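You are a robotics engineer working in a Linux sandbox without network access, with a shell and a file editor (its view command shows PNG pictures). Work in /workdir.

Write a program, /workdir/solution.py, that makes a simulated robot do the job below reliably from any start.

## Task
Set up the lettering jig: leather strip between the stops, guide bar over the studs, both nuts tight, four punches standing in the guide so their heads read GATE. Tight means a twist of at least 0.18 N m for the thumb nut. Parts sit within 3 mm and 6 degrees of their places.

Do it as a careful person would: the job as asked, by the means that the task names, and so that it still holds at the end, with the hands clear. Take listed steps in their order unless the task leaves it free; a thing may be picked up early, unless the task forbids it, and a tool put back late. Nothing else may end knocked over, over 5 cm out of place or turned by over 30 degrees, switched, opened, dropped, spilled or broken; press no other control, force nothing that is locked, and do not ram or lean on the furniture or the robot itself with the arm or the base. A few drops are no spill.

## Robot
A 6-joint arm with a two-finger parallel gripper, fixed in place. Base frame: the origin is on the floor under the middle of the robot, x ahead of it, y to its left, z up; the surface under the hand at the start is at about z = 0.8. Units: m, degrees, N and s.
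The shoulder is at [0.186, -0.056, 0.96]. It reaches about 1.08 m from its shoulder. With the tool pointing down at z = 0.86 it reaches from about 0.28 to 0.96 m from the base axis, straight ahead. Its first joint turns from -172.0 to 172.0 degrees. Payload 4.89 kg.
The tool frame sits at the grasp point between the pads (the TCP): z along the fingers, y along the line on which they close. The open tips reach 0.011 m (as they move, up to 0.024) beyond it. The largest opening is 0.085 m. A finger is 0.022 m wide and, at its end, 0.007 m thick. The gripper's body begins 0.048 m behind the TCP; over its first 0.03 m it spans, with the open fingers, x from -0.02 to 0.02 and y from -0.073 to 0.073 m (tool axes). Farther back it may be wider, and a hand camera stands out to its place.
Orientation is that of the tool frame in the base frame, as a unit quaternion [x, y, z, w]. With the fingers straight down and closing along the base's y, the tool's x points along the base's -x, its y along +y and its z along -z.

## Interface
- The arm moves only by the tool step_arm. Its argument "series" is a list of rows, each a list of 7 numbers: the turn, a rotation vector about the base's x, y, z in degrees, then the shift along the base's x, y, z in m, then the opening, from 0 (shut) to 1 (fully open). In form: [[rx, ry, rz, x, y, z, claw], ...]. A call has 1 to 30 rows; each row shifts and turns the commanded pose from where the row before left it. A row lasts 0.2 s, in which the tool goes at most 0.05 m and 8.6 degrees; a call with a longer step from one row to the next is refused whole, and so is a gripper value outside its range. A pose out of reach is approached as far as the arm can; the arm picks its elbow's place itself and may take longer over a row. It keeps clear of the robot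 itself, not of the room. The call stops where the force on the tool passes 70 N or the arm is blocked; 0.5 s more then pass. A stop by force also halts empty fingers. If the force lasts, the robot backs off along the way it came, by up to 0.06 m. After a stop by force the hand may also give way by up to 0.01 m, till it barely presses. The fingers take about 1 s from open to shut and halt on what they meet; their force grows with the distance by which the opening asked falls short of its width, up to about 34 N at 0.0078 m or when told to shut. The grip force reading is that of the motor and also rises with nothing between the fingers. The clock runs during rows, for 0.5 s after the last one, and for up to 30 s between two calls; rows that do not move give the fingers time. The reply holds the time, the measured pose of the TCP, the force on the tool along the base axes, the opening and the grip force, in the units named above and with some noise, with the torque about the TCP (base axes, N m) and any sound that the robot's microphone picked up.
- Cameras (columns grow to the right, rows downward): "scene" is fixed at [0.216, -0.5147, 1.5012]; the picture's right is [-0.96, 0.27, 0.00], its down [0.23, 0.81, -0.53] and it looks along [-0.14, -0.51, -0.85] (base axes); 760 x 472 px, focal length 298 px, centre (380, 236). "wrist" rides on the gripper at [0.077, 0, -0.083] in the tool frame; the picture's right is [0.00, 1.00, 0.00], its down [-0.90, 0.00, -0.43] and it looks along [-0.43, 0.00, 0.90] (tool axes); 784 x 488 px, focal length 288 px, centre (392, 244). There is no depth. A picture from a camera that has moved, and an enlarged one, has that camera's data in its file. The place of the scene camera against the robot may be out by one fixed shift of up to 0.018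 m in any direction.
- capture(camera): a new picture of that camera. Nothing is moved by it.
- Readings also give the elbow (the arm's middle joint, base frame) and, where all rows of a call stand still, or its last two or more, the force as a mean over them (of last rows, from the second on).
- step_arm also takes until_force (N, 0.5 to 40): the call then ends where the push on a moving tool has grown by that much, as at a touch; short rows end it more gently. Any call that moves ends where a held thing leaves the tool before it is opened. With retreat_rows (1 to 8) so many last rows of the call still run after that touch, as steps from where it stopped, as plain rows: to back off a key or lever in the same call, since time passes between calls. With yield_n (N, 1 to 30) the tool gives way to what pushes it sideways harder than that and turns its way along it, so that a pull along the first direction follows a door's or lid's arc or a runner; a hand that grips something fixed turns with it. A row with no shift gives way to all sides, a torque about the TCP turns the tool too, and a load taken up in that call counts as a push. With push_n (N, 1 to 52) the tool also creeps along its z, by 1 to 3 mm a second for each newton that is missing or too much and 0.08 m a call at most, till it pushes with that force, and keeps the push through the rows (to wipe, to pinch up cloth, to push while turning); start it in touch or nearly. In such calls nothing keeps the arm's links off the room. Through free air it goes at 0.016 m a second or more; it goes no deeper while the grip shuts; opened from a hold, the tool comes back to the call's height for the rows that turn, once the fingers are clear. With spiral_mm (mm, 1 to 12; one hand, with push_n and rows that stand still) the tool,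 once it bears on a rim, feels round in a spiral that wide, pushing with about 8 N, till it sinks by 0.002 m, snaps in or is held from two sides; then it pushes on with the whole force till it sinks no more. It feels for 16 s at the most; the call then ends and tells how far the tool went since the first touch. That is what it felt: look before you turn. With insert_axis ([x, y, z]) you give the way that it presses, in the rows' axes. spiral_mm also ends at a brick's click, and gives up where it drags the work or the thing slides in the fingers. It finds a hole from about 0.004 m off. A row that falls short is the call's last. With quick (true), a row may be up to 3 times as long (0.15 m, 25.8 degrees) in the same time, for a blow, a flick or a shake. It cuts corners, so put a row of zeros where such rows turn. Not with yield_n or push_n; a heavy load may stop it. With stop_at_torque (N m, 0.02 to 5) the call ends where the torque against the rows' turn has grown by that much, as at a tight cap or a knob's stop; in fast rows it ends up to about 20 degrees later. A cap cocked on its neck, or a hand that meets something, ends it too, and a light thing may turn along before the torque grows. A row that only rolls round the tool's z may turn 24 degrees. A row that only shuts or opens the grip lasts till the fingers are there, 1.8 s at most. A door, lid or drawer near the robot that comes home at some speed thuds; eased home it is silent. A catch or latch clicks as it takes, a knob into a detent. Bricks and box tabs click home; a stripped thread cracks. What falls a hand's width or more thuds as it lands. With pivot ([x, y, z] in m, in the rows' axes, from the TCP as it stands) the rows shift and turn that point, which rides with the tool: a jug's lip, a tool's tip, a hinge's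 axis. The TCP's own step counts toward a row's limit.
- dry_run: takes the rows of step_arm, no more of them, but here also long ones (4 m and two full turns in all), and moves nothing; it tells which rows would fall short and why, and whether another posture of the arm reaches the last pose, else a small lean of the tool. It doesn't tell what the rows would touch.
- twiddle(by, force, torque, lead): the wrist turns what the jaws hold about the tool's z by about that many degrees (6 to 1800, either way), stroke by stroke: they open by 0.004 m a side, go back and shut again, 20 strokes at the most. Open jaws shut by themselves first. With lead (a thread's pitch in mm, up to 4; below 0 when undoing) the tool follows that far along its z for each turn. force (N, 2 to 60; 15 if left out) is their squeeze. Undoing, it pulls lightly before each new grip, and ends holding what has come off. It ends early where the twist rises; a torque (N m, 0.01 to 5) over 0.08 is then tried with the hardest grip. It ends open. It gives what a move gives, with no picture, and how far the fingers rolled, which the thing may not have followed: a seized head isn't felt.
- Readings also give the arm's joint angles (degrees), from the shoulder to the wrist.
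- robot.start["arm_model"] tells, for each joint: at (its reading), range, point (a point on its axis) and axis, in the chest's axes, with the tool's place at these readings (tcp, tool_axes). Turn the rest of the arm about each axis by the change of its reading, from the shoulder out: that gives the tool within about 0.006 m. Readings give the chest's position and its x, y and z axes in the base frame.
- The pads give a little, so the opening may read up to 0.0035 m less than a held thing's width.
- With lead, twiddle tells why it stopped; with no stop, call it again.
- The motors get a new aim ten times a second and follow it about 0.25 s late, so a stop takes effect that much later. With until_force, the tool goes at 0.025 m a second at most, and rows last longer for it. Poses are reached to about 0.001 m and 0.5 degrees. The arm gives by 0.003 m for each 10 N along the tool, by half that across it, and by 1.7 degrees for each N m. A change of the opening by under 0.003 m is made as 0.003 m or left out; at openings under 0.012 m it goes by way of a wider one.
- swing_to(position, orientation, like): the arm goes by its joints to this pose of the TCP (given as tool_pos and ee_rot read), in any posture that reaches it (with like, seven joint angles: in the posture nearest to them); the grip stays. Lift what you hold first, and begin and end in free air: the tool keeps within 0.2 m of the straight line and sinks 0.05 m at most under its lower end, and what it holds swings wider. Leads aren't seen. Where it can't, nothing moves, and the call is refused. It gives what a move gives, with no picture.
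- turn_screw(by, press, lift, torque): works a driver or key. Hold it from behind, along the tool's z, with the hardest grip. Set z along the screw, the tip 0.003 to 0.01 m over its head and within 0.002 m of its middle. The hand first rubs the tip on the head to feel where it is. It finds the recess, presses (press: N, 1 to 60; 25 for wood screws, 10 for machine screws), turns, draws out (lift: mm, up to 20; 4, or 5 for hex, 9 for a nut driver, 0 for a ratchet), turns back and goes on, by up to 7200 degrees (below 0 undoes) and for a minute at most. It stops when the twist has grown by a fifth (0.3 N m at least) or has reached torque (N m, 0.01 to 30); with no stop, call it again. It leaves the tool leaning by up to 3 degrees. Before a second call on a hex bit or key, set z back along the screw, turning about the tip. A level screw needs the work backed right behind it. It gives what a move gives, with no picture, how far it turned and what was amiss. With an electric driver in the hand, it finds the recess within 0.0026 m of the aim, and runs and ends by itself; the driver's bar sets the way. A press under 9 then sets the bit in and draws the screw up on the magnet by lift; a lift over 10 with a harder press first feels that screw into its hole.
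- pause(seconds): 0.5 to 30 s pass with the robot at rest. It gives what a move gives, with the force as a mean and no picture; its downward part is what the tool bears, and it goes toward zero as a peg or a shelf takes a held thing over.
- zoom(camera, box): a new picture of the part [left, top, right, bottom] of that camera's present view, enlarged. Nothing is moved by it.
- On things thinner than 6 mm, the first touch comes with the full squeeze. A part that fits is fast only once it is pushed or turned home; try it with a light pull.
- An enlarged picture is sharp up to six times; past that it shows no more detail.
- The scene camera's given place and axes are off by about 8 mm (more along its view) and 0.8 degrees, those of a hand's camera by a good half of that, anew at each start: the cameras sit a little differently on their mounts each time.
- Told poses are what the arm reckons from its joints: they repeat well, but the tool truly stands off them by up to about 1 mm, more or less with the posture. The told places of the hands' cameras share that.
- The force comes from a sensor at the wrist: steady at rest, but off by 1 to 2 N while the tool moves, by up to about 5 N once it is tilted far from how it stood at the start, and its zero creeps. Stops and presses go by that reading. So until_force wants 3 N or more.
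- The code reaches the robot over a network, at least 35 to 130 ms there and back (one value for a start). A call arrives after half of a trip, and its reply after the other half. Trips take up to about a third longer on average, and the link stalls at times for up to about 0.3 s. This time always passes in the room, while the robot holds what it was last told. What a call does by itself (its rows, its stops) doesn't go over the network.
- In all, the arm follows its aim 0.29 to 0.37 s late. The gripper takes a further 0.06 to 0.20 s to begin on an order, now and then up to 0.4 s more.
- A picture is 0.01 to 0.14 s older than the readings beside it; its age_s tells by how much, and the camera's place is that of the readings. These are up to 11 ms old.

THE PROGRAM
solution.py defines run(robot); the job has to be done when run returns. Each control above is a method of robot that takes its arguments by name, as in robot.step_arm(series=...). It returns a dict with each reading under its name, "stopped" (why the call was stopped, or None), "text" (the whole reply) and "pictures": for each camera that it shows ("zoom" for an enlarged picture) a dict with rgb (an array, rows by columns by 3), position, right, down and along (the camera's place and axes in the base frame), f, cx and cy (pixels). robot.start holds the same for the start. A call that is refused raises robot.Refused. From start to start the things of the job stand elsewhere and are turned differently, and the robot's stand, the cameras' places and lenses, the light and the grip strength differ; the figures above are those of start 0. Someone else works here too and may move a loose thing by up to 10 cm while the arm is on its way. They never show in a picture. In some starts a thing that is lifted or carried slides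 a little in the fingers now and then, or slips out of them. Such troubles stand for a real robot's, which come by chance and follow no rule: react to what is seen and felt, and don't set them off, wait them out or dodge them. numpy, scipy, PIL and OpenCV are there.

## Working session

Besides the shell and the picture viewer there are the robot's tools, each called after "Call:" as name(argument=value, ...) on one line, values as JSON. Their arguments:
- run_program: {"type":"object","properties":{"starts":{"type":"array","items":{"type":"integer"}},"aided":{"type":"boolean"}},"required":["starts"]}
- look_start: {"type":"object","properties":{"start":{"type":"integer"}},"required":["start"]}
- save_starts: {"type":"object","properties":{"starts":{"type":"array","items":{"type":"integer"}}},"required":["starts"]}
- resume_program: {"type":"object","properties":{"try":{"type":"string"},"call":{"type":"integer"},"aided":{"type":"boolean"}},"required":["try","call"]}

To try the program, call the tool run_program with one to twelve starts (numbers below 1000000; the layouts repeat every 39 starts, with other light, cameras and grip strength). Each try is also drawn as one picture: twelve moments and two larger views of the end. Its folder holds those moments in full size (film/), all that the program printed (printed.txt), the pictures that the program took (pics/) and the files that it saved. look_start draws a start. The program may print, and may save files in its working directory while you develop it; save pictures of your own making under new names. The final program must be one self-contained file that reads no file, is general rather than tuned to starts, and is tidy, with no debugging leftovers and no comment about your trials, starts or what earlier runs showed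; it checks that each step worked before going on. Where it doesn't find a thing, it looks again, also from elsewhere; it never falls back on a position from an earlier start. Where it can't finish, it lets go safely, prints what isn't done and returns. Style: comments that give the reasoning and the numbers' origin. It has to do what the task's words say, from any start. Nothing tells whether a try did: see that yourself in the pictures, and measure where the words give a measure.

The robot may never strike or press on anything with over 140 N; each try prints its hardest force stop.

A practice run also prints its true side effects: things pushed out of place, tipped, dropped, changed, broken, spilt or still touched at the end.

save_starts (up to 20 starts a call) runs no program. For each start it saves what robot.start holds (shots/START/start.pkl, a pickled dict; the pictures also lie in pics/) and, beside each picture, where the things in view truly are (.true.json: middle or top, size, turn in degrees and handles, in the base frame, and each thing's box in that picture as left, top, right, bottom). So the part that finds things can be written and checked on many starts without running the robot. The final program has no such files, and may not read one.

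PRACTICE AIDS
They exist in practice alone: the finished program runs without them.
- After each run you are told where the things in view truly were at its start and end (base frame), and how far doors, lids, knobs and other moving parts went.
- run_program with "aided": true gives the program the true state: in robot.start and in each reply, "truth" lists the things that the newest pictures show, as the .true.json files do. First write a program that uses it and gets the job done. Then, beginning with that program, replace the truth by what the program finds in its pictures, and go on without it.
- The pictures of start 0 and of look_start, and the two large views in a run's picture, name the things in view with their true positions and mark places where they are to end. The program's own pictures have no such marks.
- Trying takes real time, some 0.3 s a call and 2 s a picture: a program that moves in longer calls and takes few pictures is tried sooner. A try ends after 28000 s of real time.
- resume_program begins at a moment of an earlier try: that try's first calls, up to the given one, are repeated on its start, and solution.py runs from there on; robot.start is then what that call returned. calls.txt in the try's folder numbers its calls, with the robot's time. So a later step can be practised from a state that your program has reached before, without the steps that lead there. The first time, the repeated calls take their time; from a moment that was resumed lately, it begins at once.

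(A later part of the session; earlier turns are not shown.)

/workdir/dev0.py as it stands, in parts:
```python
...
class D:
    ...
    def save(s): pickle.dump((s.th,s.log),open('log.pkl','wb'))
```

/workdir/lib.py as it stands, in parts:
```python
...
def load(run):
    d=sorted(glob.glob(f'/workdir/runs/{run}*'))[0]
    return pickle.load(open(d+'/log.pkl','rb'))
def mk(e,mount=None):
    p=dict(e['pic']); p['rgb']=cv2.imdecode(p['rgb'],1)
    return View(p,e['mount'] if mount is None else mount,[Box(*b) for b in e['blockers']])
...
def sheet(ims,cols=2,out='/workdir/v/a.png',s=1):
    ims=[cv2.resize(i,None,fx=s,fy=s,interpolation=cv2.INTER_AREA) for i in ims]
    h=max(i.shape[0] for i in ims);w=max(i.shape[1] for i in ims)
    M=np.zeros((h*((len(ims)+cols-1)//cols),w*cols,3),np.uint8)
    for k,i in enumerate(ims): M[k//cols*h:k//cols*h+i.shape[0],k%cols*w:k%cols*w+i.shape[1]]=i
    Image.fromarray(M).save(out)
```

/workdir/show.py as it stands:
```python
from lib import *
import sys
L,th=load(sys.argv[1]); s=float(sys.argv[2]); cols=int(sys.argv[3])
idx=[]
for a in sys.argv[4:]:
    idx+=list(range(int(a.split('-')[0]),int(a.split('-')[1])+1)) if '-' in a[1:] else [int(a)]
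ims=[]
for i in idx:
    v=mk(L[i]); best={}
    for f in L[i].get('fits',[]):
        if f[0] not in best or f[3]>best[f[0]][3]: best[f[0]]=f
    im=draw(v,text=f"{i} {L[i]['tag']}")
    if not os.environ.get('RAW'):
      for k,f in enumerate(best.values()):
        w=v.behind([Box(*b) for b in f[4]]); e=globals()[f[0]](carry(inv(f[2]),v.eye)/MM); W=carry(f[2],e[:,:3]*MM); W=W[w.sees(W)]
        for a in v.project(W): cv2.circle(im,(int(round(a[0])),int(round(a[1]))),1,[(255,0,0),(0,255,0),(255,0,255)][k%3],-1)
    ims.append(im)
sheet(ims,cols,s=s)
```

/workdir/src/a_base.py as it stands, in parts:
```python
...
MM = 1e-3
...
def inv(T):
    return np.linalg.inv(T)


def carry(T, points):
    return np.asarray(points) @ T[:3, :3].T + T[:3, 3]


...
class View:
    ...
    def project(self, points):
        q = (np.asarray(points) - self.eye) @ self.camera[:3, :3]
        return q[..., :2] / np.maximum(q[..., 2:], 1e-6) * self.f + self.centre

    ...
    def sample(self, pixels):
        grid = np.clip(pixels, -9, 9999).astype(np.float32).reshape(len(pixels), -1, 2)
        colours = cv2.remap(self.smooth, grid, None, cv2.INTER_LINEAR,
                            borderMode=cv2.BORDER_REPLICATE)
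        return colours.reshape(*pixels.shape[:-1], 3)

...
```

```bash
cd /workdir; sed -n '/== lay_strip/,$p' runs/011_start48/dev.txt | sed 's/the force on the tool changed by as much as was asked.*\( \[.* y\)/touch\1/' | cut -c1-190 | head -32; echo; sed -n '/== lay_strip/,$p' runs/011_start39/dev.txt | sed 's/the force on the tool changed by as much as was asked.*\( \[.* y\)/touch\1/'| cut -c1-190 | head -46
```

```text
  34.9 == lay_strip
  42.3   meas [18, 19] JIG OK [503.6 -575.3 800.0 y-12.9 t0.0] s0.91 632 d0.5
  49.4   meas [20, 21] FLAT_STRIP OK [381.6 -438.6 809.7 y55.1 t1.7] s0.88 300 d2.2
  68.9   took strip [  0.1   0.1  -0.   -0.5  -0.  -23.3] w30.8 [-68.02  56.93 374.85] o43
  77.4   held 22 [  0.1  -0.2   0.3  -0.5  -0.1 -22.7] [0.97] 0.97
  77.4   refit [22] jig_edges [ 0.   0.   0.1 -0.1 -0.3  0. ] s0.92 184
  79.8   hover [ 0.1  0.1  0.1 -0.1  0.1 -5.5]
  81.6    stop: stopped in row 5: touch [503.1 -575.5 838.3 y166.7 t179.9] [0.0, -0.4, 0.2] w30.8
  81.6   lowered True gap 0.6 [ 0.1  0.1  0.1 -0.2  0.  -0.6]
  90.7   meas [23, 24] FLAT_STRIP OK [503.9 -574.9 814.9 y167.2 t5.7] s0.98 240 d0.6
  90.7   offset [ 0.68 -0.05  0.09  5.72]
  90.7 !! recover <run_path>.Trouble: it does not lie flat between the stops
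  95.0   meas [25, 26] JIG OK [503.5 -575.2 799.5 y-12.9 t0.0] s0.91 632 d0.3
  99.5   meas [27, 28] FLAT_STRIP OK [503.7 -575.2 815.0 y167.2 t6.1] s0.97 248 d0.3
 119.5 !! recover <run_path>.Trouble: the fingers closed to 0 mm
 130.0   meas [29, 30] JIG OK [503.4 -576.0 799.8 y-12.8 t0.0] s0.91 632 d0.8
 134.5   meas [31, 32] FLAT_STRIP OK [503.7 -577.0 815.0 y167.4 t5.8] s0.97 248 d1.8
 149.6    stop: stopped in row 4: touch [504.5 -574.9 839.5 y167.2 t174.1] [0.0, -0.4, 1.0] w43.2
 151.2 !! recover <run_path>.Trouble: the fingers closed to 0 mm
 161.2   meas [33, 34] JIG OK [502.9 -578.0 799.6 y-12.8 t0.0] s0.91 632 d2.0
 165.7   meas [35, 36] FLAT_STRIP OK [503.1 -578.0 815.0 y166.8 t6.0] s0.98 248 d1.2
 184.2    stop: stopped in row 4: touch [503.7 -575.6 839.7 y166.7 t174.0] [-0.1, 0.0, 0.7] w42.8
 185.5    stop: stopped in row 1: the force on the tool passed its limit at 70 N (the readings are from af [504.9 -574.4 843.0 y166.7 t174.0] [-0.4, -0.7, 0.8] w0.0
 185.5 !! recover <run_path>.Trouble: the fingers closed to 0 mm
 195.1   meas [37, 38] JIG OK [502.5 -579.5 800.0 y-12.9 t0.0] s0.91 632 d1.6
 199.6   meas [39, 40] FLAT_STRIP OK [502.4 -580.3 815.4 y167.3 t6.4] s0.97 248 d2.4
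 212.3 !! recover <run_path>.Trouble: the fingers closed to 0 mm
 222.8   meas [41, 42] JIG OK [501.9 -582.1 799.7 y-12.6 t0.0] s0.91 632 d2.7
 227.3   meas [43, 44] FLAT_STRIP OK [502.5 -583.0 815.1 y167.7 t5.0] s0.97 251 d2.7
 242.5    stop: stopped in row 1: the force on the tool passed its limit at 90 N (the readings are from af [503.2 -579.6 842.5 y167.9 t175.1] [-1.4, 2.6, 5.1] w0.0
 242.5 !! recover <run_path>.Trouble: the fingers closed to 0 mm

  34.1 == lay_strip
  41.1   meas [18, 19] JIG OK [376.9 -683.8 799.9 y-1.9 t0.0] s0.93 632 d0.5
  47.1   meas [20, 21] FLAT_STRIP OK [153.7 -603.2 809.6 y103.5 t1.1] s0.92 300 d2.6
  65.4   took strip [ -0.3  -0.1  -0.   -0.3  -0.  -22.1] w30.8 [-93.85 -17.36 308.47] o43
  72.6   held 22 [ -0.3  -0.2  -0.1   0.3   0.1 -21.5] [0.98] 0.98
  72.6   refit [22] jig_edges [ 0.   0.   0.   0.  -0.1  0. ] s0.95 198
  82.7   hover [ 0.   0.2 -0.  -0.6 -0.1 -5.6]
  84.4    stop: stopped in row 5: touch [377.3 -683.5 839.2 y178.3 t179.8] [-0.5, 0.2, 0.5] w30.8
  84.4   lowered True gap 2.8 [-0.1  0.2 -0.  -0.1  0.2 -2.8]
  93.0   meas [23, 24] FLAT_STRIP OK [377.0 -683.3 815.0 y178.1 t0.6] s0.98 299 d0.4
  93.0   offset [0.64 0.17 0.08 0.55]
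  93.0 == lay_bar
  97.0   meas [25, 26] JIG OK [377.0 -683.9 799.9 y-1.9 t0.0] s0.94 632 d0.0
 101.9   meas [27, 28] UPRIGHT_BAR OK [401.0 -559.1 800.4 y18.7 t0.1] s0.98 728 d0.1
 116.0   took bar [   0.4    0.1 -180.    -0.3   -0.   -28.6] w30.0 [-70.43 -89.11 264.73] o42
 119.1    stop: stopped in row 5: the held thing left the tool; the commanded pose is now the measured one [376.5 -684.2 906.7 y177.8 t179.4] [0.0, 0.0, 0.1] w0.0
 119.1 !! recover <run_path>.Trouble: it slipped out of the fingers
 126.7   meas [29, 30] JIG OK [376.8 -683.9 800.1 y-1.8 t0.0] s0.93 632 d0.1
 126.7  search bar
 130.7   meas [32] UPRIGHT_BAR OK [383.4 -581.7 799.9 y4.6 t0.1] s0.99 364 d0.6
 142.7   meas [33, 34] UPRIGHT_BAR OK [383.5 -581.6 799.9 y4.5 t0.1] s0.98 728 d0.2
 153.0   took bar [ -0.    0.  180.   -0.3  -0.  -28.1] w30.0 [-72.53 -77.08 254.28] o42
 157.6   held 35 [  -0.1    0.1 -179.9   -0.1   -0.   -27.7] [0.97] 0.97
 157.6   refit [35] jig_edges [ 0.   0.  -0.  -0.2  0.2  0. ] s0.94 101
 167.8   hover [  0.3   0.3  -0.1  -0.1  -0.8 -36.6]
 171.3    stop: stopped in row 15: touch [376.1 -684.8 861.6 y178.2 t179.7] [-0.1, 0.6, -1.3] w30.0
 172.7    stop: stopped in row 4: touch [376.1 -684.8 861.4 y178.1 t179.7] [-1.6, 0.7, 0.7] w30.0
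 174.1    stop: stopped in row 4: touch [376.0 -684.8 861.4 y178.1 t179.7] [-0.7, 0.0, 1.0] w30.0
 175.6    stop: stopped in row 4: touch [376.0 -684.8 861.4 y178.1 t179.7] [-0.4, 0.2, 0.9] w30.0
 175.6   lowered False gap 14.6 [  0.3   0.    0.    0.6  -1.  -14.6]
 179.5   held 36 [  -0.1    0.1 -179.9    0.    -0.   -27.8] [0.97] 0.97
 179.5   refit [36] jig_edges [ 0.   0.  -0.  -0.1 -0.1  0. ] s0.98 101
 189.7   hover [ -0.4  -0.4  -0.1  -0.2  -0.8 -37.4]
 194.4    stop: stopped in row 21: touch [376.6 -684.3 850.0 y178.2 t179.4] [0.0, -0.1, -1.4] w30.0
 196.1    stop: stopped in row 4: touch [376.8 -684.4 849.1 y178.1 t179.7] [0.1, 0.2, -1.7] w30.0
 197.5    stop: stopped in row 3: touch [376.8 -684.3 848.9 y178.2 t179.8] [0.1, 0.1, -1.7] w30.0
 199.0    stop: stopped in row 3: touch [376.9 -684.4 848.8 y178.2 t179.7] [0.6, 0.0, 0.9] w30.0
 199.0   lowered True gap 2.0 [ 0.2  0.1 -0.1 -0.2 -0.5 -2. ]
 207.7   meas [37, 38] UPRIGHT_BAR OK [376.8 -684.2 820.6 y-1.9 t4.2] s0.96 690 d0.2
 207.7   offset [0.45 1.56 0.02 4.21]
 207.7 !! recover <run_path>.Trouble: it does not lie on the strip
 211.9   meas [39, 40] JIG NO [381.8 -684.2 799.9 y-1.9 t0.0] s0.65 414 d5.2
 211.9  search jig
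 232.6   meas [46] JIG OK [377.8 -684.4 798.4 y178.2 t0.0] s0.96 226 d1.4
 239.8   meas [47, 48] JIG OK [376.8 -683.9 799.9 y-1.9 t0.0] s0.91 417 d1.1
 244.1   meas [49, 50] UPRIGHT_BAR OK [376.6 -684.3 820.8 y-1.9 t4.2] s0.96 723 d0.2
```

```bash
cd /workdir && RAW=1 python3 show.py 011_start48 1 2 23 24 && cp v/a.png v/b.png && RAW=1 python3 show.py 011_start39 1 2 23 24 37 38 && python3 -c "
from PIL import Image
a=Image.open('v/b.png');b=Image.open('v/a.png');m=Image.new('RGB',(a.width,a.height+b.height));m.paste(a,(0,0));m.paste(b,(0,a.height));m.save('v/a.png')"
```

```text
(no output)
```

View /workdir/v/a.png

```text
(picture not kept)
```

```bash
cd /workdir && cat > t12.py <<'E'
from lib import *
ims=[]
for run,idx in (('011_start48',(23,24)),('011_start39',(23,24,29,30))):
    L,_=load(run)
    J=[f[2] for e in L[18:20] for f in e['fits'] if f[0]=='jig_edges'][0]
    for i in idx:
        v=mk(L[i]); g=np.arange(-64,64,.17); h=np.arange(-25,25,.17); X,Y=np.meshgrid(g,h)
        im=v.sample(v.project(carry(J,np.dstack([X,Y,0*X+18.6])*MM))).astype(np.uint8).copy()
        cv2.putText(im,f'{run} {i} eye {(carry(inv(J),v.eye)*1e3).round()}',(150,14),0,.45,(255,255,0),1); ims.append(im)
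sheet(ims,2)
E
python3 t12.py
```

```text
(no output)
```

View /workdir/v/a.png

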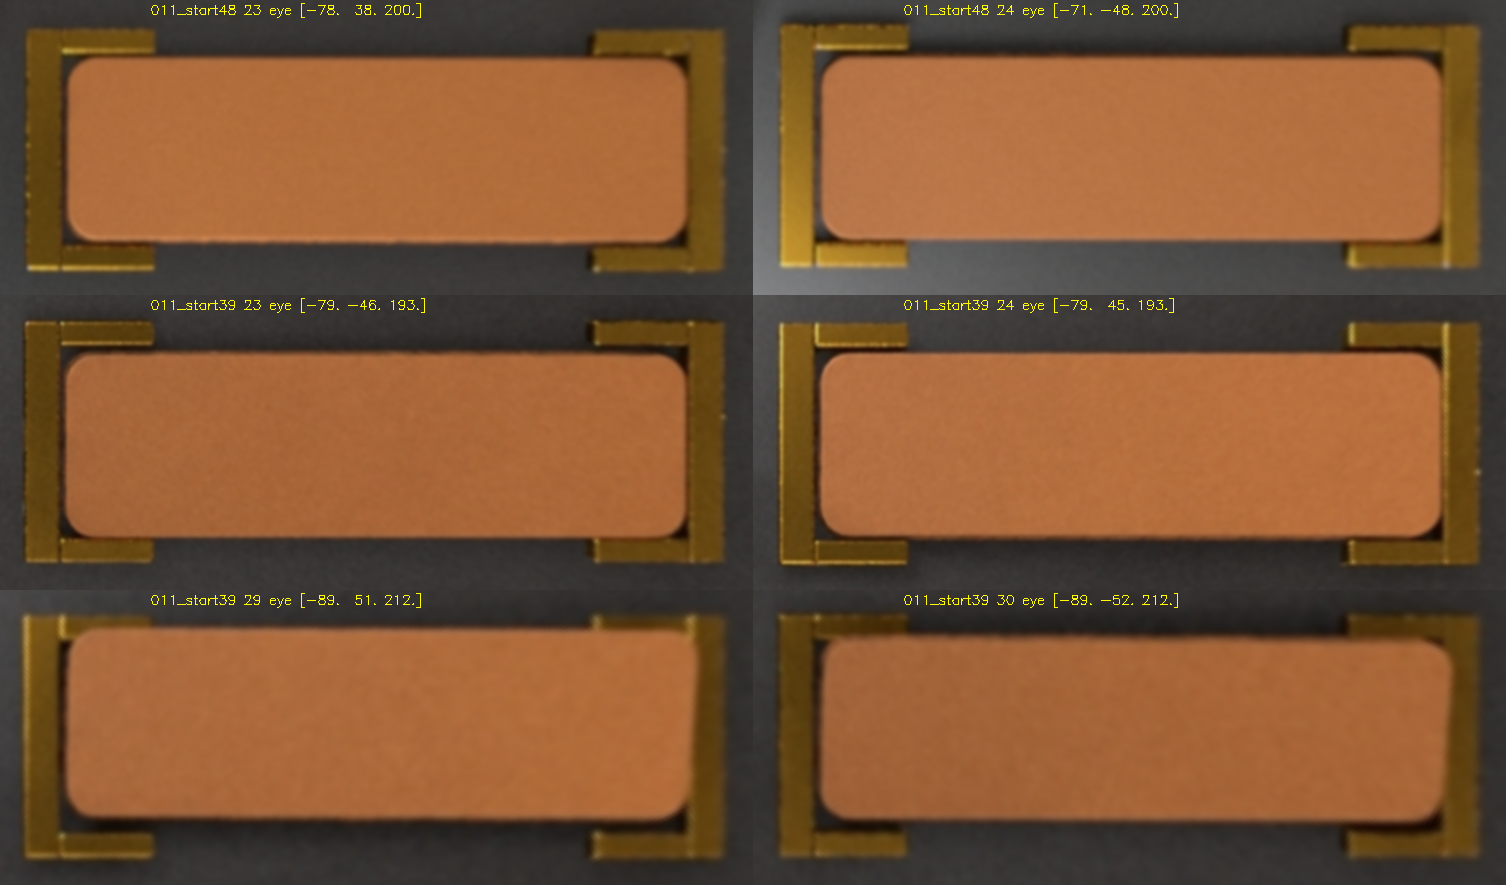

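```bash
cd /workdir && cat build.sh && wc -l src/*.py && cat src/a_base.py src/b_parts.py
```

```text
#!/bin/sh
cd /workdir; if [ "$1" = final ]; then cat src/[a-y]_*.py > solution.py; else cat src/[a-z]_*.py "$@" > solution.py; fi; python3 -m py_compile solution.py && wc -l solution.py
  212 src/a_base.py
  330 src/b_parts.py
  197 src/c_find.py
  168 src/d_hand.py
  214 src/e_bench.py
  334 src/f_job.py
   58 src/z_dev.py
 1513 total
"""Sets up the lettering jig: strip, guide bar, two thumb nuts, punches reading GATE.

Lengths are in metres, angles in degrees, poses are 4 x 4 matrices.
"""
import copy
import itertools
from collections import namedtuple

import cv2
import numpy as np
from scipy.spatial.transform import Rotation

MM = 1e-3
DESK = 0.8                      # height of the desk, from the task's description


# ---------------------------------------------------------------- geometry

def pose(position=(0, 0, 0), rotation=None):
    T = np.eye(4)
    T[:3, 3] = position
    if rotation is not None:
        T[:3, :3] = rotation
    return T


def turn(rx=0.0, ry=0.0, rz=0.0):
    return pose(rotation=Rotation.from_rotvec([rx, ry, rz], degrees=True).as_matrix())


def shift(x=0.0, y=0.0, z=0.0):
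    return pose((x, y, z))


def flat(position, yaw):
    return pose(position) @ turn(rz=yaw)


def downward(position, yaw):
    """Tool pose with the fingers straight down and the camera's side towards yaw."""
    return flat(position, yaw) @ turn(rx=180)


def nudge(v):
    """Pose from a rotation vector (degrees) and a shift (mm)."""
    return pose(np.asarray(v[3:]) * MM) @ turn(*v[:3])


def inv(T):
    return np.linalg.inv(T)


def carry(T, points):
    return np.asarray(points) @ T[:3, :3].T + T[:3, 3]


def unit(v):
    return v / np.linalg.norm(v, axis=-1, keepdims=True)


def wrap(angle, period=360.0):
    return (angle + period / 2) % period - period / 2


def bearing(v):
    return float(np.degrees(np.arctan2(v[1], v[0])))


def heading(yaw):
    return np.array([np.cos(np.radians(yaw)), np.sin(np.radians(yaw)), 0.0])


def about(pivot, rotation):
    """The motion that turns things about this point."""
    return pose(pivot) @ rotation @ pose(-np.asarray(pivot))


def yaw_of(T):
    return bearing(T[:3, 0])


def tilt_of(T):
    return float(np.degrees(np.arccos(np.clip(T[2, 2], -1, 1))))


def aligned(T, yaw, period):
    """The same pose of a symmetric part, told with its x as near to `yaw` as can be."""
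    off = yaw - yaw_of(T)
    return T @ turn(rz=period * round(off / period) if period else off)


def turn_between(A, B):
    """Rotation vector, about the base axes, that takes pose A to pose B."""
    return Rotation.from_matrix(B[:3, :3] @ A[:3, :3].T).as_rotvec(degrees=True)


def apart(A, B):
    """Distance between two poses, seen from above."""
    return float(np.linalg.norm(A[:2, 3] - B[:2, 3]))


Box = namedtuple("Box", "pose lo hi")


def box(lo, hi, at=np.eye(4)):
    """Box from two opposite corners in mm."""
    return Box(at, np.minimum(lo, hi) * MM, np.maximum(lo, hi) * MM)


def placed(T, boxes):
    return [Box(T @ b.pose, b.lo, b.hi) for b in boxes]


def corners(boxes, margin=0.0):
    return np.vstack([carry(b.pose, list(itertools.product(*zip(b.lo - margin, b.hi + margin))))
                      for b in boxes])


def filled(boxes, step=0.004):
    """Points all through the boxes."""
    grids = [np.meshgrid(*(np.linspace(lo, hi, int((hi - lo) / step) + 2)
                           for lo, hi in zip(b.lo, b.hi))) for b in boxes]
    return np.vstack([carry(b.pose, np.reshape(g, (3, -1)).T) for b, g in zip(boxes, grids)])


def clearance(points, boxes):
    """Least distance from the points to the boxes; negative inside one."""
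    least = 1.0
    for b in boxes:
        local = carry(inv(b.pose), points)
        out = np.maximum(b.lo - local, local - b.hi)
        gaps = np.linalg.norm(np.maximum(out, 0), axis=1) + np.minimum(out.max(1), 0)
        least = min(least, gaps.min())
    return least


def hidden(eye, points, boxes):
    """Which points lie behind (or inside) any of the boxes, seen from the eye."""
    out = np.zeros(len(points), bool)
    for b in boxes:
        to_box = inv(b.pose)
        start = carry(to_box, eye)
        ray = carry(to_box, points) - start
        ray[np.abs(ray) < 1e-9] = 1e-9
        # Shrunk a little, so that a box does not hide its own edges.
        t0, t1 = (b.lo + 0.3 * MM - start) / ray, (b.hi - 0.3 * MM - start) / ray
        enter, leave = np.minimum(t0, t1).max(1), np.maximum(t0, t1).min(1)
        out |= (enter < leave) & (enter < 1) & (leave > 0)
    return out


# ---------------------------------------------------------------- pictures

class View:
    """A picture with its camera. `mount` corrects the camera's told place."""

    def __init__(self, picture, mount=np.eye(4), blockers=()):
        axes = np.column_stack([picture["right"], picture["down"], picture["along"]])
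        self.told = pose(picture["position"], Rotation.from_matrix(axes).as_matrix())
        self.camera = self.told @ mount
        self.f = float(picture["f"])
        # cx and cy count from the picture's corner, array indices from a pixel's middle.
        self.centre = np.array([picture["cx"], picture["cy"]]) - 0.5
        self.rgb = np.asarray(picture["rgb"], np.float32)
        self.smooth = cv2.GaussianBlur(self.rgb, (0, 0), 0.8)
        self.size = np.array(self.rgb.shape[1::-1])
        self.blockers = list(blockers)

    @property
    def eye(self):
        return self.camera[:3, 3]

    def behind(self, boxes):
        """The same view, knowing that these boxes hide things too."""
        view = copy.copy(self)
        view.blockers = self.blockers + list(boxes)
        return view

    def project(self, points):
        q = (np.asarray(points) - self.eye) @ self.camera[:3, :3]
        return q[..., :2] / np.maximum(q[..., 2:], 1e-6) * self.f + self.centre

    def onto(self, pixels, z):
        """Where the rays through these pixels meet the level z."""
        q = (np.asarray(pixels, float) - self.centre) / self.f
        ray = np.concatenate([q, np.ones_like(q[..., :1])], -1) @ self.camera[:3, :3].T
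        return self.eye + ray * (z - self.eye[2]) / np.minimum(ray[..., 2:], -1e-6)

    def inside(self, pixels, margin=2):
        return ((pixels >= margin) & (pixels < self.size - margin)).all(-1)

    def sees(self, points):
        return self.inside(self.project(points)) & ~hidden(self.eye, points, self.blockers)

    def sample(self, pixels):
        grid = np.clip(pixels, -9, 9999).astype(np.float32).reshape(len(pixels), -1, 2)
        colours = cv2.remap(self.smooth, grid, None, cv2.INTER_LINEAR,
                            borderMode=cv2.BORDER_REPLICATE)
        return colours.reshape(*pixels.shape[:-1], 3)

    def colours(self, points):
        """Colours at those of the points that are in sight."""
        points = points[self.sees(points)]
        return self.sample(self.project(points)) if len(points) else np.zeros((0, 3))

    def pixel_size(self, point):
        return float(np.linalg.norm(point - self.eye)) / self.f


def blueness(rgb):
    """Over 0.25 on the guide bar's paint, around 0 on grey and negative on wood."""
    return (rgb[..., 2] - np.maximum(rgb[..., 0], rgb[..., 1])) / (rgb[..., 2] + 20)


# ---------------------------------------------------------------- the parts
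# Sizes in mm, measured in enlarged pictures from several sides. A part's frame sits
# in the middle of its underside, x along its length (a punch: along the letter's line).

PLATE = (95, 32, 15)            # half length, half width, top; it stands on 3 mm feet
STOP_TOP = 18.2                 # the brass stops leave a pocket of 108 x 34
STUD_X, STUD_TOP = 74, 53
STRIP = (52.5, 15.5, 4)
BAR = (90, 15, 18)
SOCKETS, SOCKET = (-39, -13, 13, 39), 7.5   # middles and half width of the square holes
NUT_R, NUT_HUB, NUT_TOP = 14, 5, 16         # a knurled wheel on a narrower hub
PUNCH = (7, 7, 60)
RACK_FLOOR = 5                  # the punches stand this high in their rack
BAR_SEAT = PLATE[2] + STRIP[2]  # the bar clamps the strip


def line(a, b, step=3.0):
    """Points and directions (rows of six) along an edge, short of its corners."""
    a, b = np.array(a, float), np.array(b, float)
    n = max(int(np.linalg.norm(b - a) / step), 1)
    along = 0.04 + 0.92 * (np.arange(n)[:, None] + 0.5) / n
    return np.hstack([a + (b - a) * along, np.tile(unit(b - a), (n, 1))])


def arc(centre, radius, n, first=0.0, span=360.0):
    a = np.radians(first + span * (np.arange(n) + 0.5) / n)
    out = np.column_stack([np.cos(a), np.sin(a), 0 * a])
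    return np.hstack([np.array(centre) + radius * out, np.cross([0, 0, 1], out)])


def rectangle(x0, x1, y0, y1, z, step=3.0):
    corners = [(x0, y0, z), (x1, y0, z), (x1, y1, z), (x0, y1, z)]
    return np.vstack([line(corners[k], corners[(k + 1) % 4], step) for k in range(4)])


def facing(outline, eye):
    """Where the wall under a counter-clockwise outline is turned to the eye."""
    return (np.cross(outline[:, 3:], [0, 0, 1]) * (eye - outline[:, :3])).sum(1) > 0


def lowered(outline, z):
    outline = outline.copy()
    outline[:, 2] = z
    return outline


def block_edges(half_x, half_y, top, eye, step, inner=True, foot=0.0, rounding=0.0):
    """A block's outline as the eye sees it and, with `inner`, the edges within that."""
    lo, hi = np.array([-half_x, -half_y, foot], float), np.array([half_x, half_y, top], float)
    found = []
    for axis in range(3):
        across = [k for k in range(3) if k != axis]
        for signs in itertools.product((-1, 1), repeat=2):
            out = np.zeros(3)
            out[across] = signs
            a = np.where(out > 0, hi, lo)
            faces = sum((eye[k] - a[k]) * out[k] > 0 for k in across)
            if faces == 1 or (faces == 2 and inner):
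                edge = line(a, np.where(np.arange(3) == axis, hi, a), step)
                if faces == 1:      # a rounded edge shows a little inside the sharp one
                    side = unit(np.cross(edge[:, :3] - eye, edge[:, 3:]))
                    edge[:, :3] += rounding * (side * np.sign(side @ out)[:, None] - out)
                found.append(edge)
    return np.vstack(found)


def flanks(x, radius, z0, z1, eye, step=2.0):
    """The two sides of an upright cylinder at (x, 0), as the eye sees them."""
    centre = np.array([x, 0.0, 0.0])
    out = unit((eye - centre) * [1, 1, 0])
    back = min(radius / np.linalg.norm((eye - centre)[:2]), 1.0)
    side = np.cross([0, 0, 1], out) * np.sqrt(1 - back ** 2)
    feet = [centre + radius * (back * out + s * side) for s in (1, -1)]
    return np.vstack([line(p + [0, 0, z0], p + [0, 0, z1], step) for p in feet])


def stop_outlines():
    """Top edges of the two U-shaped stops: an end bar and two short side bars each."""
    parts = []
    for s in (1, -1):
        parts.append(rectangle(*sorted((54 * s, 59 * s)), -20.5, 20.5, STOP_TOP, 2.0))
        for t in (1, -1):
            side = rectangle(*sorted((38 * s, 54 * s)), *sorted((17 * t, 20.5 * t)), STOP_TOP, 2.0)
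            parts.append(side[np.abs(side[:, 0]) < 53.9])
    edges = np.vstack(parts)
    joint = (np.abs(np.abs(edges[:, 0]) - 54) < 0.1) & (np.abs(edges[:, 1]) > 16.5)
    return edges[~joint]


def strip_outline(corner=6.0):
    x, y, z = STRIP[0] - corner, STRIP[1] - corner, STRIP[2]
    parts = [line((-x, -STRIP[1], z), (x, -STRIP[1], z), 2.0),
             line((STRIP[0], -y, z), (STRIP[0], y, z), 1.0),
             line((x, STRIP[1], z), (-x, STRIP[1], z), 2.0),
             line((-STRIP[0], y, z), (-STRIP[0], -y, z), 1.0)]
    for k, (sx, sy) in enumerate(((1, 1), (-1, 1), (-1, -1), (1, -1))):
        parts.append(arc((sx * x, sy * y, z), corner, 5, 90 * k, 90))
    return np.vstack(parts)


STOPS = stop_outlines()
STRIP_TOP = strip_outline()
BAR_HOLES = np.vstack(
    [rectangle(x - SOCKET, x + SOCKET, -SOCKET, SOCKET, BAR[2], 2.0) for x in SOCKETS]
    + [arc((x, 0, BAR[2]), 3.8, 20) for x in (-STUD_X, STUD_X)])
NUT_BORE = arc((0, 0, NUT_TOP), 3.3, 32)
NUT_RIM = arc((0, 0, NUT_TOP - 0.4), NUT_R - 0.2, 64)
LABEL = rectangle(-6.4, 6.4, -6.4, 6.4, PUNCH[2], 1.0)     # white, on the punch's head


def jig_edges(eye):
    # Brass mirrors the dark plate, so only the stops' far edges are sure to show.
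    return np.vstack(
        [block_edges(*PLATE, eye, 3.0, inner=False, foot=3, rounding=1.0),
         STOPS[~facing(STOPS, eye)]]
        + [flanks(x, 3.0, PLATE[2] + 3, STUD_TOP - 2, eye) for x in (-STUD_X, STUD_X)])


def strip_edges(eye):
    near = facing(STRIP_TOP, eye)
    return np.vstack([STRIP_TOP[~near], lowered(STRIP_TOP[near], 0)])


def bar_edges(eye):
    return np.vstack([block_edges(*BAR, eye, 3.0), BAR_HOLES])


def nut_edges(eye):
    near = facing(NUT_RIM, eye)
    return np.vstack([NUT_BORE, NUT_RIM[~near], lowered(NUT_RIM[near], NUT_HUB),
                      flanks(0, NUT_R, NUT_HUB, NUT_TOP, eye)])


def label_edges(eye):
    return LABEL


def punch_edges(eye):
    return block_edges(*PUNCH, eye, 1.2, rounding=0.3)


# ---------------------------------------------------------------- fitting edges

Fit = namedtuple("Fit", "pose support seen")
ON_DESK = (0, 0, 5, 10, 10, 0)      # freedom of a pose: degrees about, mm along x, y, z
LOOSE = (3, 3, 5, 10, 10, 5)


def contrast(step):
    """A change of hue counts more than one of brightness: shadows and grain have little."""
    return np.linalg.norm(step + 1.5 * (step - step.mean(-1, keepdims=True)), axis=-1)


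def in_picture(view, T, edges):
    """Pixel, direction and normal of a model's edge points at pose T."""
    pixel = view.project(carry(T, edges[:, :3] * MM))
    along = unit(view.project(carry(T, (edges[:, :3] + 0.1 * edges[:, 3:]) * MM)) - pixel + 1e-12)
    return pixel, along, along[:, ::-1] * [-1, 1]


def trace(view, T, model, reach):
    """Looks for the model's edges within `reach` mm of where pose T puts them.

    Gives the model's points that are in sight, the edge found for each (a pixel and a
    normal) and whether there was one.
    """
    edges = model(carry(inv(T), view.eye) / MM)
    edges = edges[view.sees(carry(T, edges[:, :3] * MM))]
    local = edges[:, :3] * MM
    if not len(local):
        return local, np.zeros((0, 2)), np.zeros((0, 2)), np.zeros(0, bool)
    pixel, along, normal = in_picture(view, T, edges)
    span = max(reach * MM / view.pixel_size(carry(T, local.mean(0))), 1.5)
    offsets = np.arange(-np.ceil(span) - 1, np.ceil(span) + 1.1, 0.5)
    across = pixel[:, None] + normal[:, None] * offsets[None, :, None]
    profile = np.mean([view.sample(across + k * along[:, None]) for k in (-2, 0, 2)], 0)
    slope = contrast(profile[:, 2:] - profile[:, :-2])
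    before, here, after = slope[:, :-2], slope[:, 1:-1], slope[:, 2:]
    offsets = offsets[2:-2]
    merit = np.sqrt(here) * np.exp(-0.5 * (offsets / span) ** 2)
    merit *= (here >= before) & (here > after) & (here > 4.0)
    best = np.arange(len(local)), merit.argmax(1)
    bend = np.minimum(before[best] - 2 * here[best] + after[best], -1e-6)
    offset = offsets[best[1]] + np.clip(0.25 * (before[best] - after[best]) / bend, -0.3, 0.3)
    return local, pixel + normal * offset[:, None], normal, merit[best] > 0


def solve(residuals, start, freedom, scale):
    """Robust least squares; `freedom` is how far each value may stray from zero."""
    x, freedom = np.array(start, float), np.array(freedom, float)
    free = np.flatnonzero(freedom)
    for _ in range(4):
        r = residuals(x) / scale
        slopes = np.column_stack(
            [(residuals(x + 0.01 * (np.arange(len(x)) == k)) / scale - r) / 0.01 for k in free])
        # Neighbouring points of an edge err alike: ten count as one against `freedom`.
        weighted = slopes.T * (0.1 / (1 + r ** 2))
        prior = 1 / freedom[free] ** 2
        x[free] -= np.linalg.solve(weighted @ slopes + np.diag(prior),
                                   weighted @ r + prior * x[free])
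    return x


def misfit(view, T, traced):
    """Distances (mm) between the model's points at pose T and the edges found for them."""
    local, pixel, normal, found = traced
    if not found.any():
        return np.zeros(0)
    world = carry(T, local[found])
    depth = np.linalg.norm(world - view.eye, axis=1)
    return ((view.project(world) - pixel[found]) * normal[found]).sum(1) * depth / view.f / MM


def support(views, model, T):
    """How clearly (0 to 1) the model's edges show at pose T, and how many points are in sight.

    Edges along the part and across it count half each: wood grain runs only one way.
    """
    marks, lengthwise = [], []
    for view in views:
        edges = model(carry(inv(T), view.eye) / MM)
        edges = edges[view.sees(carry(T, edges[:, :3] * MM))]
        if not len(edges):
            continue
        pixel, along, normal = in_picture(view, T, edges)
        near = max(0.5 * MM / view.pixel_size(T[:3, 3]), 1.0)
        spots = pixel[:, None] + normal[:, None] * np.linspace(-near, near, 5)[None, :, None]
        over, on = (contrast(view.sample(spots + d[:, None]) - view.sample(spots - d[:, None])) ** 2
                    for d in (1.5 * normal, 1.5 * along))
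        # A step of 12 grey levels counts half.
        marks += list(((over - on) / (over + on + 12.0 ** 2)).max(1))
        lengthwise += list(np.abs(edges[:, 3]) > 0.7)
    marks, lengthwise = np.array(marks), np.array(lengthwise, bool)
    halves = [marks[half].mean() for half in (lengthwise, ~lengthwise) if half.any()]
    return float(np.mean(halves)) if halves else 0.0, len(marks)


def refine(views, model, guess, freedom=ON_DESK, reaches=(3, 2, 1.2, 0.7, 0.5)):
    """Moves the guessed pose until the model's edges lie on those in the views.

    Gives that pose with its support.
    """
    x = np.zeros(6)
    for reach in reaches:
        traces = [trace(v, guess @ nudge(x), model, reach) for v in views]
        if sum(t[3].sum() for t in traces) < 8:
            return Fit(guess, 0.0, 0)
        x = solve(lambda x: np.hstack([misfit(v, guess @ nudge(x), t)
                                       for v, t in zip(views, traces)]),
                  x, freedom, reach / 3)
    T = guess @ nudge(x)
    return Fit(T, *support(views, model, T))


def edge_field(view, centre, z, half, cell):
    """The picture laid flat on the level z, as edge strength times doubled direction."""
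    steps = np.arange(-int(half / cell), int(half / cell) + 1) * cell
    x, y = np.meshgrid(centre[0] + steps, centre[1] + steps)
    pixels = view.project(np.dstack([x, y, np.full_like(x, z)]))
    shrink = cell / view.pixel_size(np.array([centre[0], centre[1], z]))
    source = cv2.GaussianBlur(view.rgb, (0, 0), max(0.5 * shrink, 0.5))
    plan = cv2.remap(source, np.clip(pixels, -9, 9999).astype(np.float32), None,
                     cv2.INTER_LINEAR, borderMode=cv2.BORDER_REPLICATE)
    plan = plan + 1.5 * (plan - plan.mean(2, keepdims=True))
    gx, gy = (cv2.Sobel(plan, cv2.CV_32F, *d, scale=1 / 8) for d in ((1, 0), (0, 1)))
    xx, yy, xy = (gx * gx).sum(2), (gy * gy).sum(2), (gx * gy).sum(2)
    # Steps of more than about 8 grey levels a cell all count alike.
    field = np.dstack([xx - yy, 2 * xy]) / (xx + yy + 8.0 ** 2)[..., None]
    return (field * view.inside(pixels)[..., None]).astype(np.float32), steps


def candidates(view, outline, base, centre, radius, yaws, cell, count=1):
    """The best places within `radius` of `centre` for a level outline, as (score, pose).

    `base` is the height of the part's underside. Turns are tried one by one, shifts all
    at once by correlation with the picture's edge directions.
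    """
    extent = np.linalg.norm(outline[:, :2], axis=1).max() * MM
    rim = int(extent / cell) + 2
    field, steps = edge_field(view, centre, base + outline[:, 2].mean() * MM,
                              radius + (rim + 1) * cell, cell)
    steps = steps[rim:-rim]
    best = np.full((len(steps), len(steps)), -1.0, np.float32)
    best_yaw = np.zeros_like(best)
    for yaw in yaws:
        cells = np.rint(carry(turn(rz=yaw), outline[:, :3]) * MM / cell).astype(int) + rim
        doubled = 2 * (np.arctan2(outline[:, 4], outline[:, 3]) + np.radians(yaw + 90))
        pattern = np.zeros((2 * rim + 1, 2 * rim + 1, 2), np.float32)
        np.add.at(pattern, (cells[:, 1], cells[:, 0]),
                  np.column_stack([np.cos(doubled), np.sin(doubled)]) / len(outline))
        score = cv2.matchTemplate(field, pattern, cv2.TM_CCORR)
        best_yaw[score > best] = yaw
        best = np.maximum(best, score)
    found = []
    for _ in range(count):
        row, column = np.unravel_index(best.argmax(), best.shape)
        at = (centre[0] + steps[column], centre[1] + steps[row], base)
        found.append((float(best[row, column]), flat(at, best_yaw[row, column])))
        cv2.circle(best, (int(column), int(row)), int(min(extent, 0.02) / cell), -1.0, -1)
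    return found


def fit_mount(views, model, singles):
    """The camera's error on its mount, from views of one standing part from all sides.

    `singles` holds the part's pose as each view alone has it. Gives the error, the part's
    pose and the median misfit (mm).
    """
    x, guess = np.zeros(12), flat((*singles[0][:2, 3], DESK), yaw_of(singles[0]))

    def apply(x):
        for view in views:
            view.camera = view.told @ nudge(x[:6])
        return guess @ nudge(x[6:])

    def residuals(x):
        T = apply(x)
        return np.hstack([misfit(v, T, t) for v, t in zip(views, traces)])

    traces = [trace(view, single, model, 0.7) for view, single in zip(views, singles)]
    freedom = (1.5, 1.5, 1.5, 8, 8, 8) + ON_DESK
    for scale in (5, 1, 0.3):
        x = solve(residuals, x, freedom, scale)
    for reach in (1.0, 0.7):
        T = apply(x)
        traces = [trace(v, T, model, reach) for v in views]
        x = solve(residuals, x, freedom, reach / 3)
    return nudge(x[:6]), apply(x), float(np.median(np.abs(residuals(x))))
```

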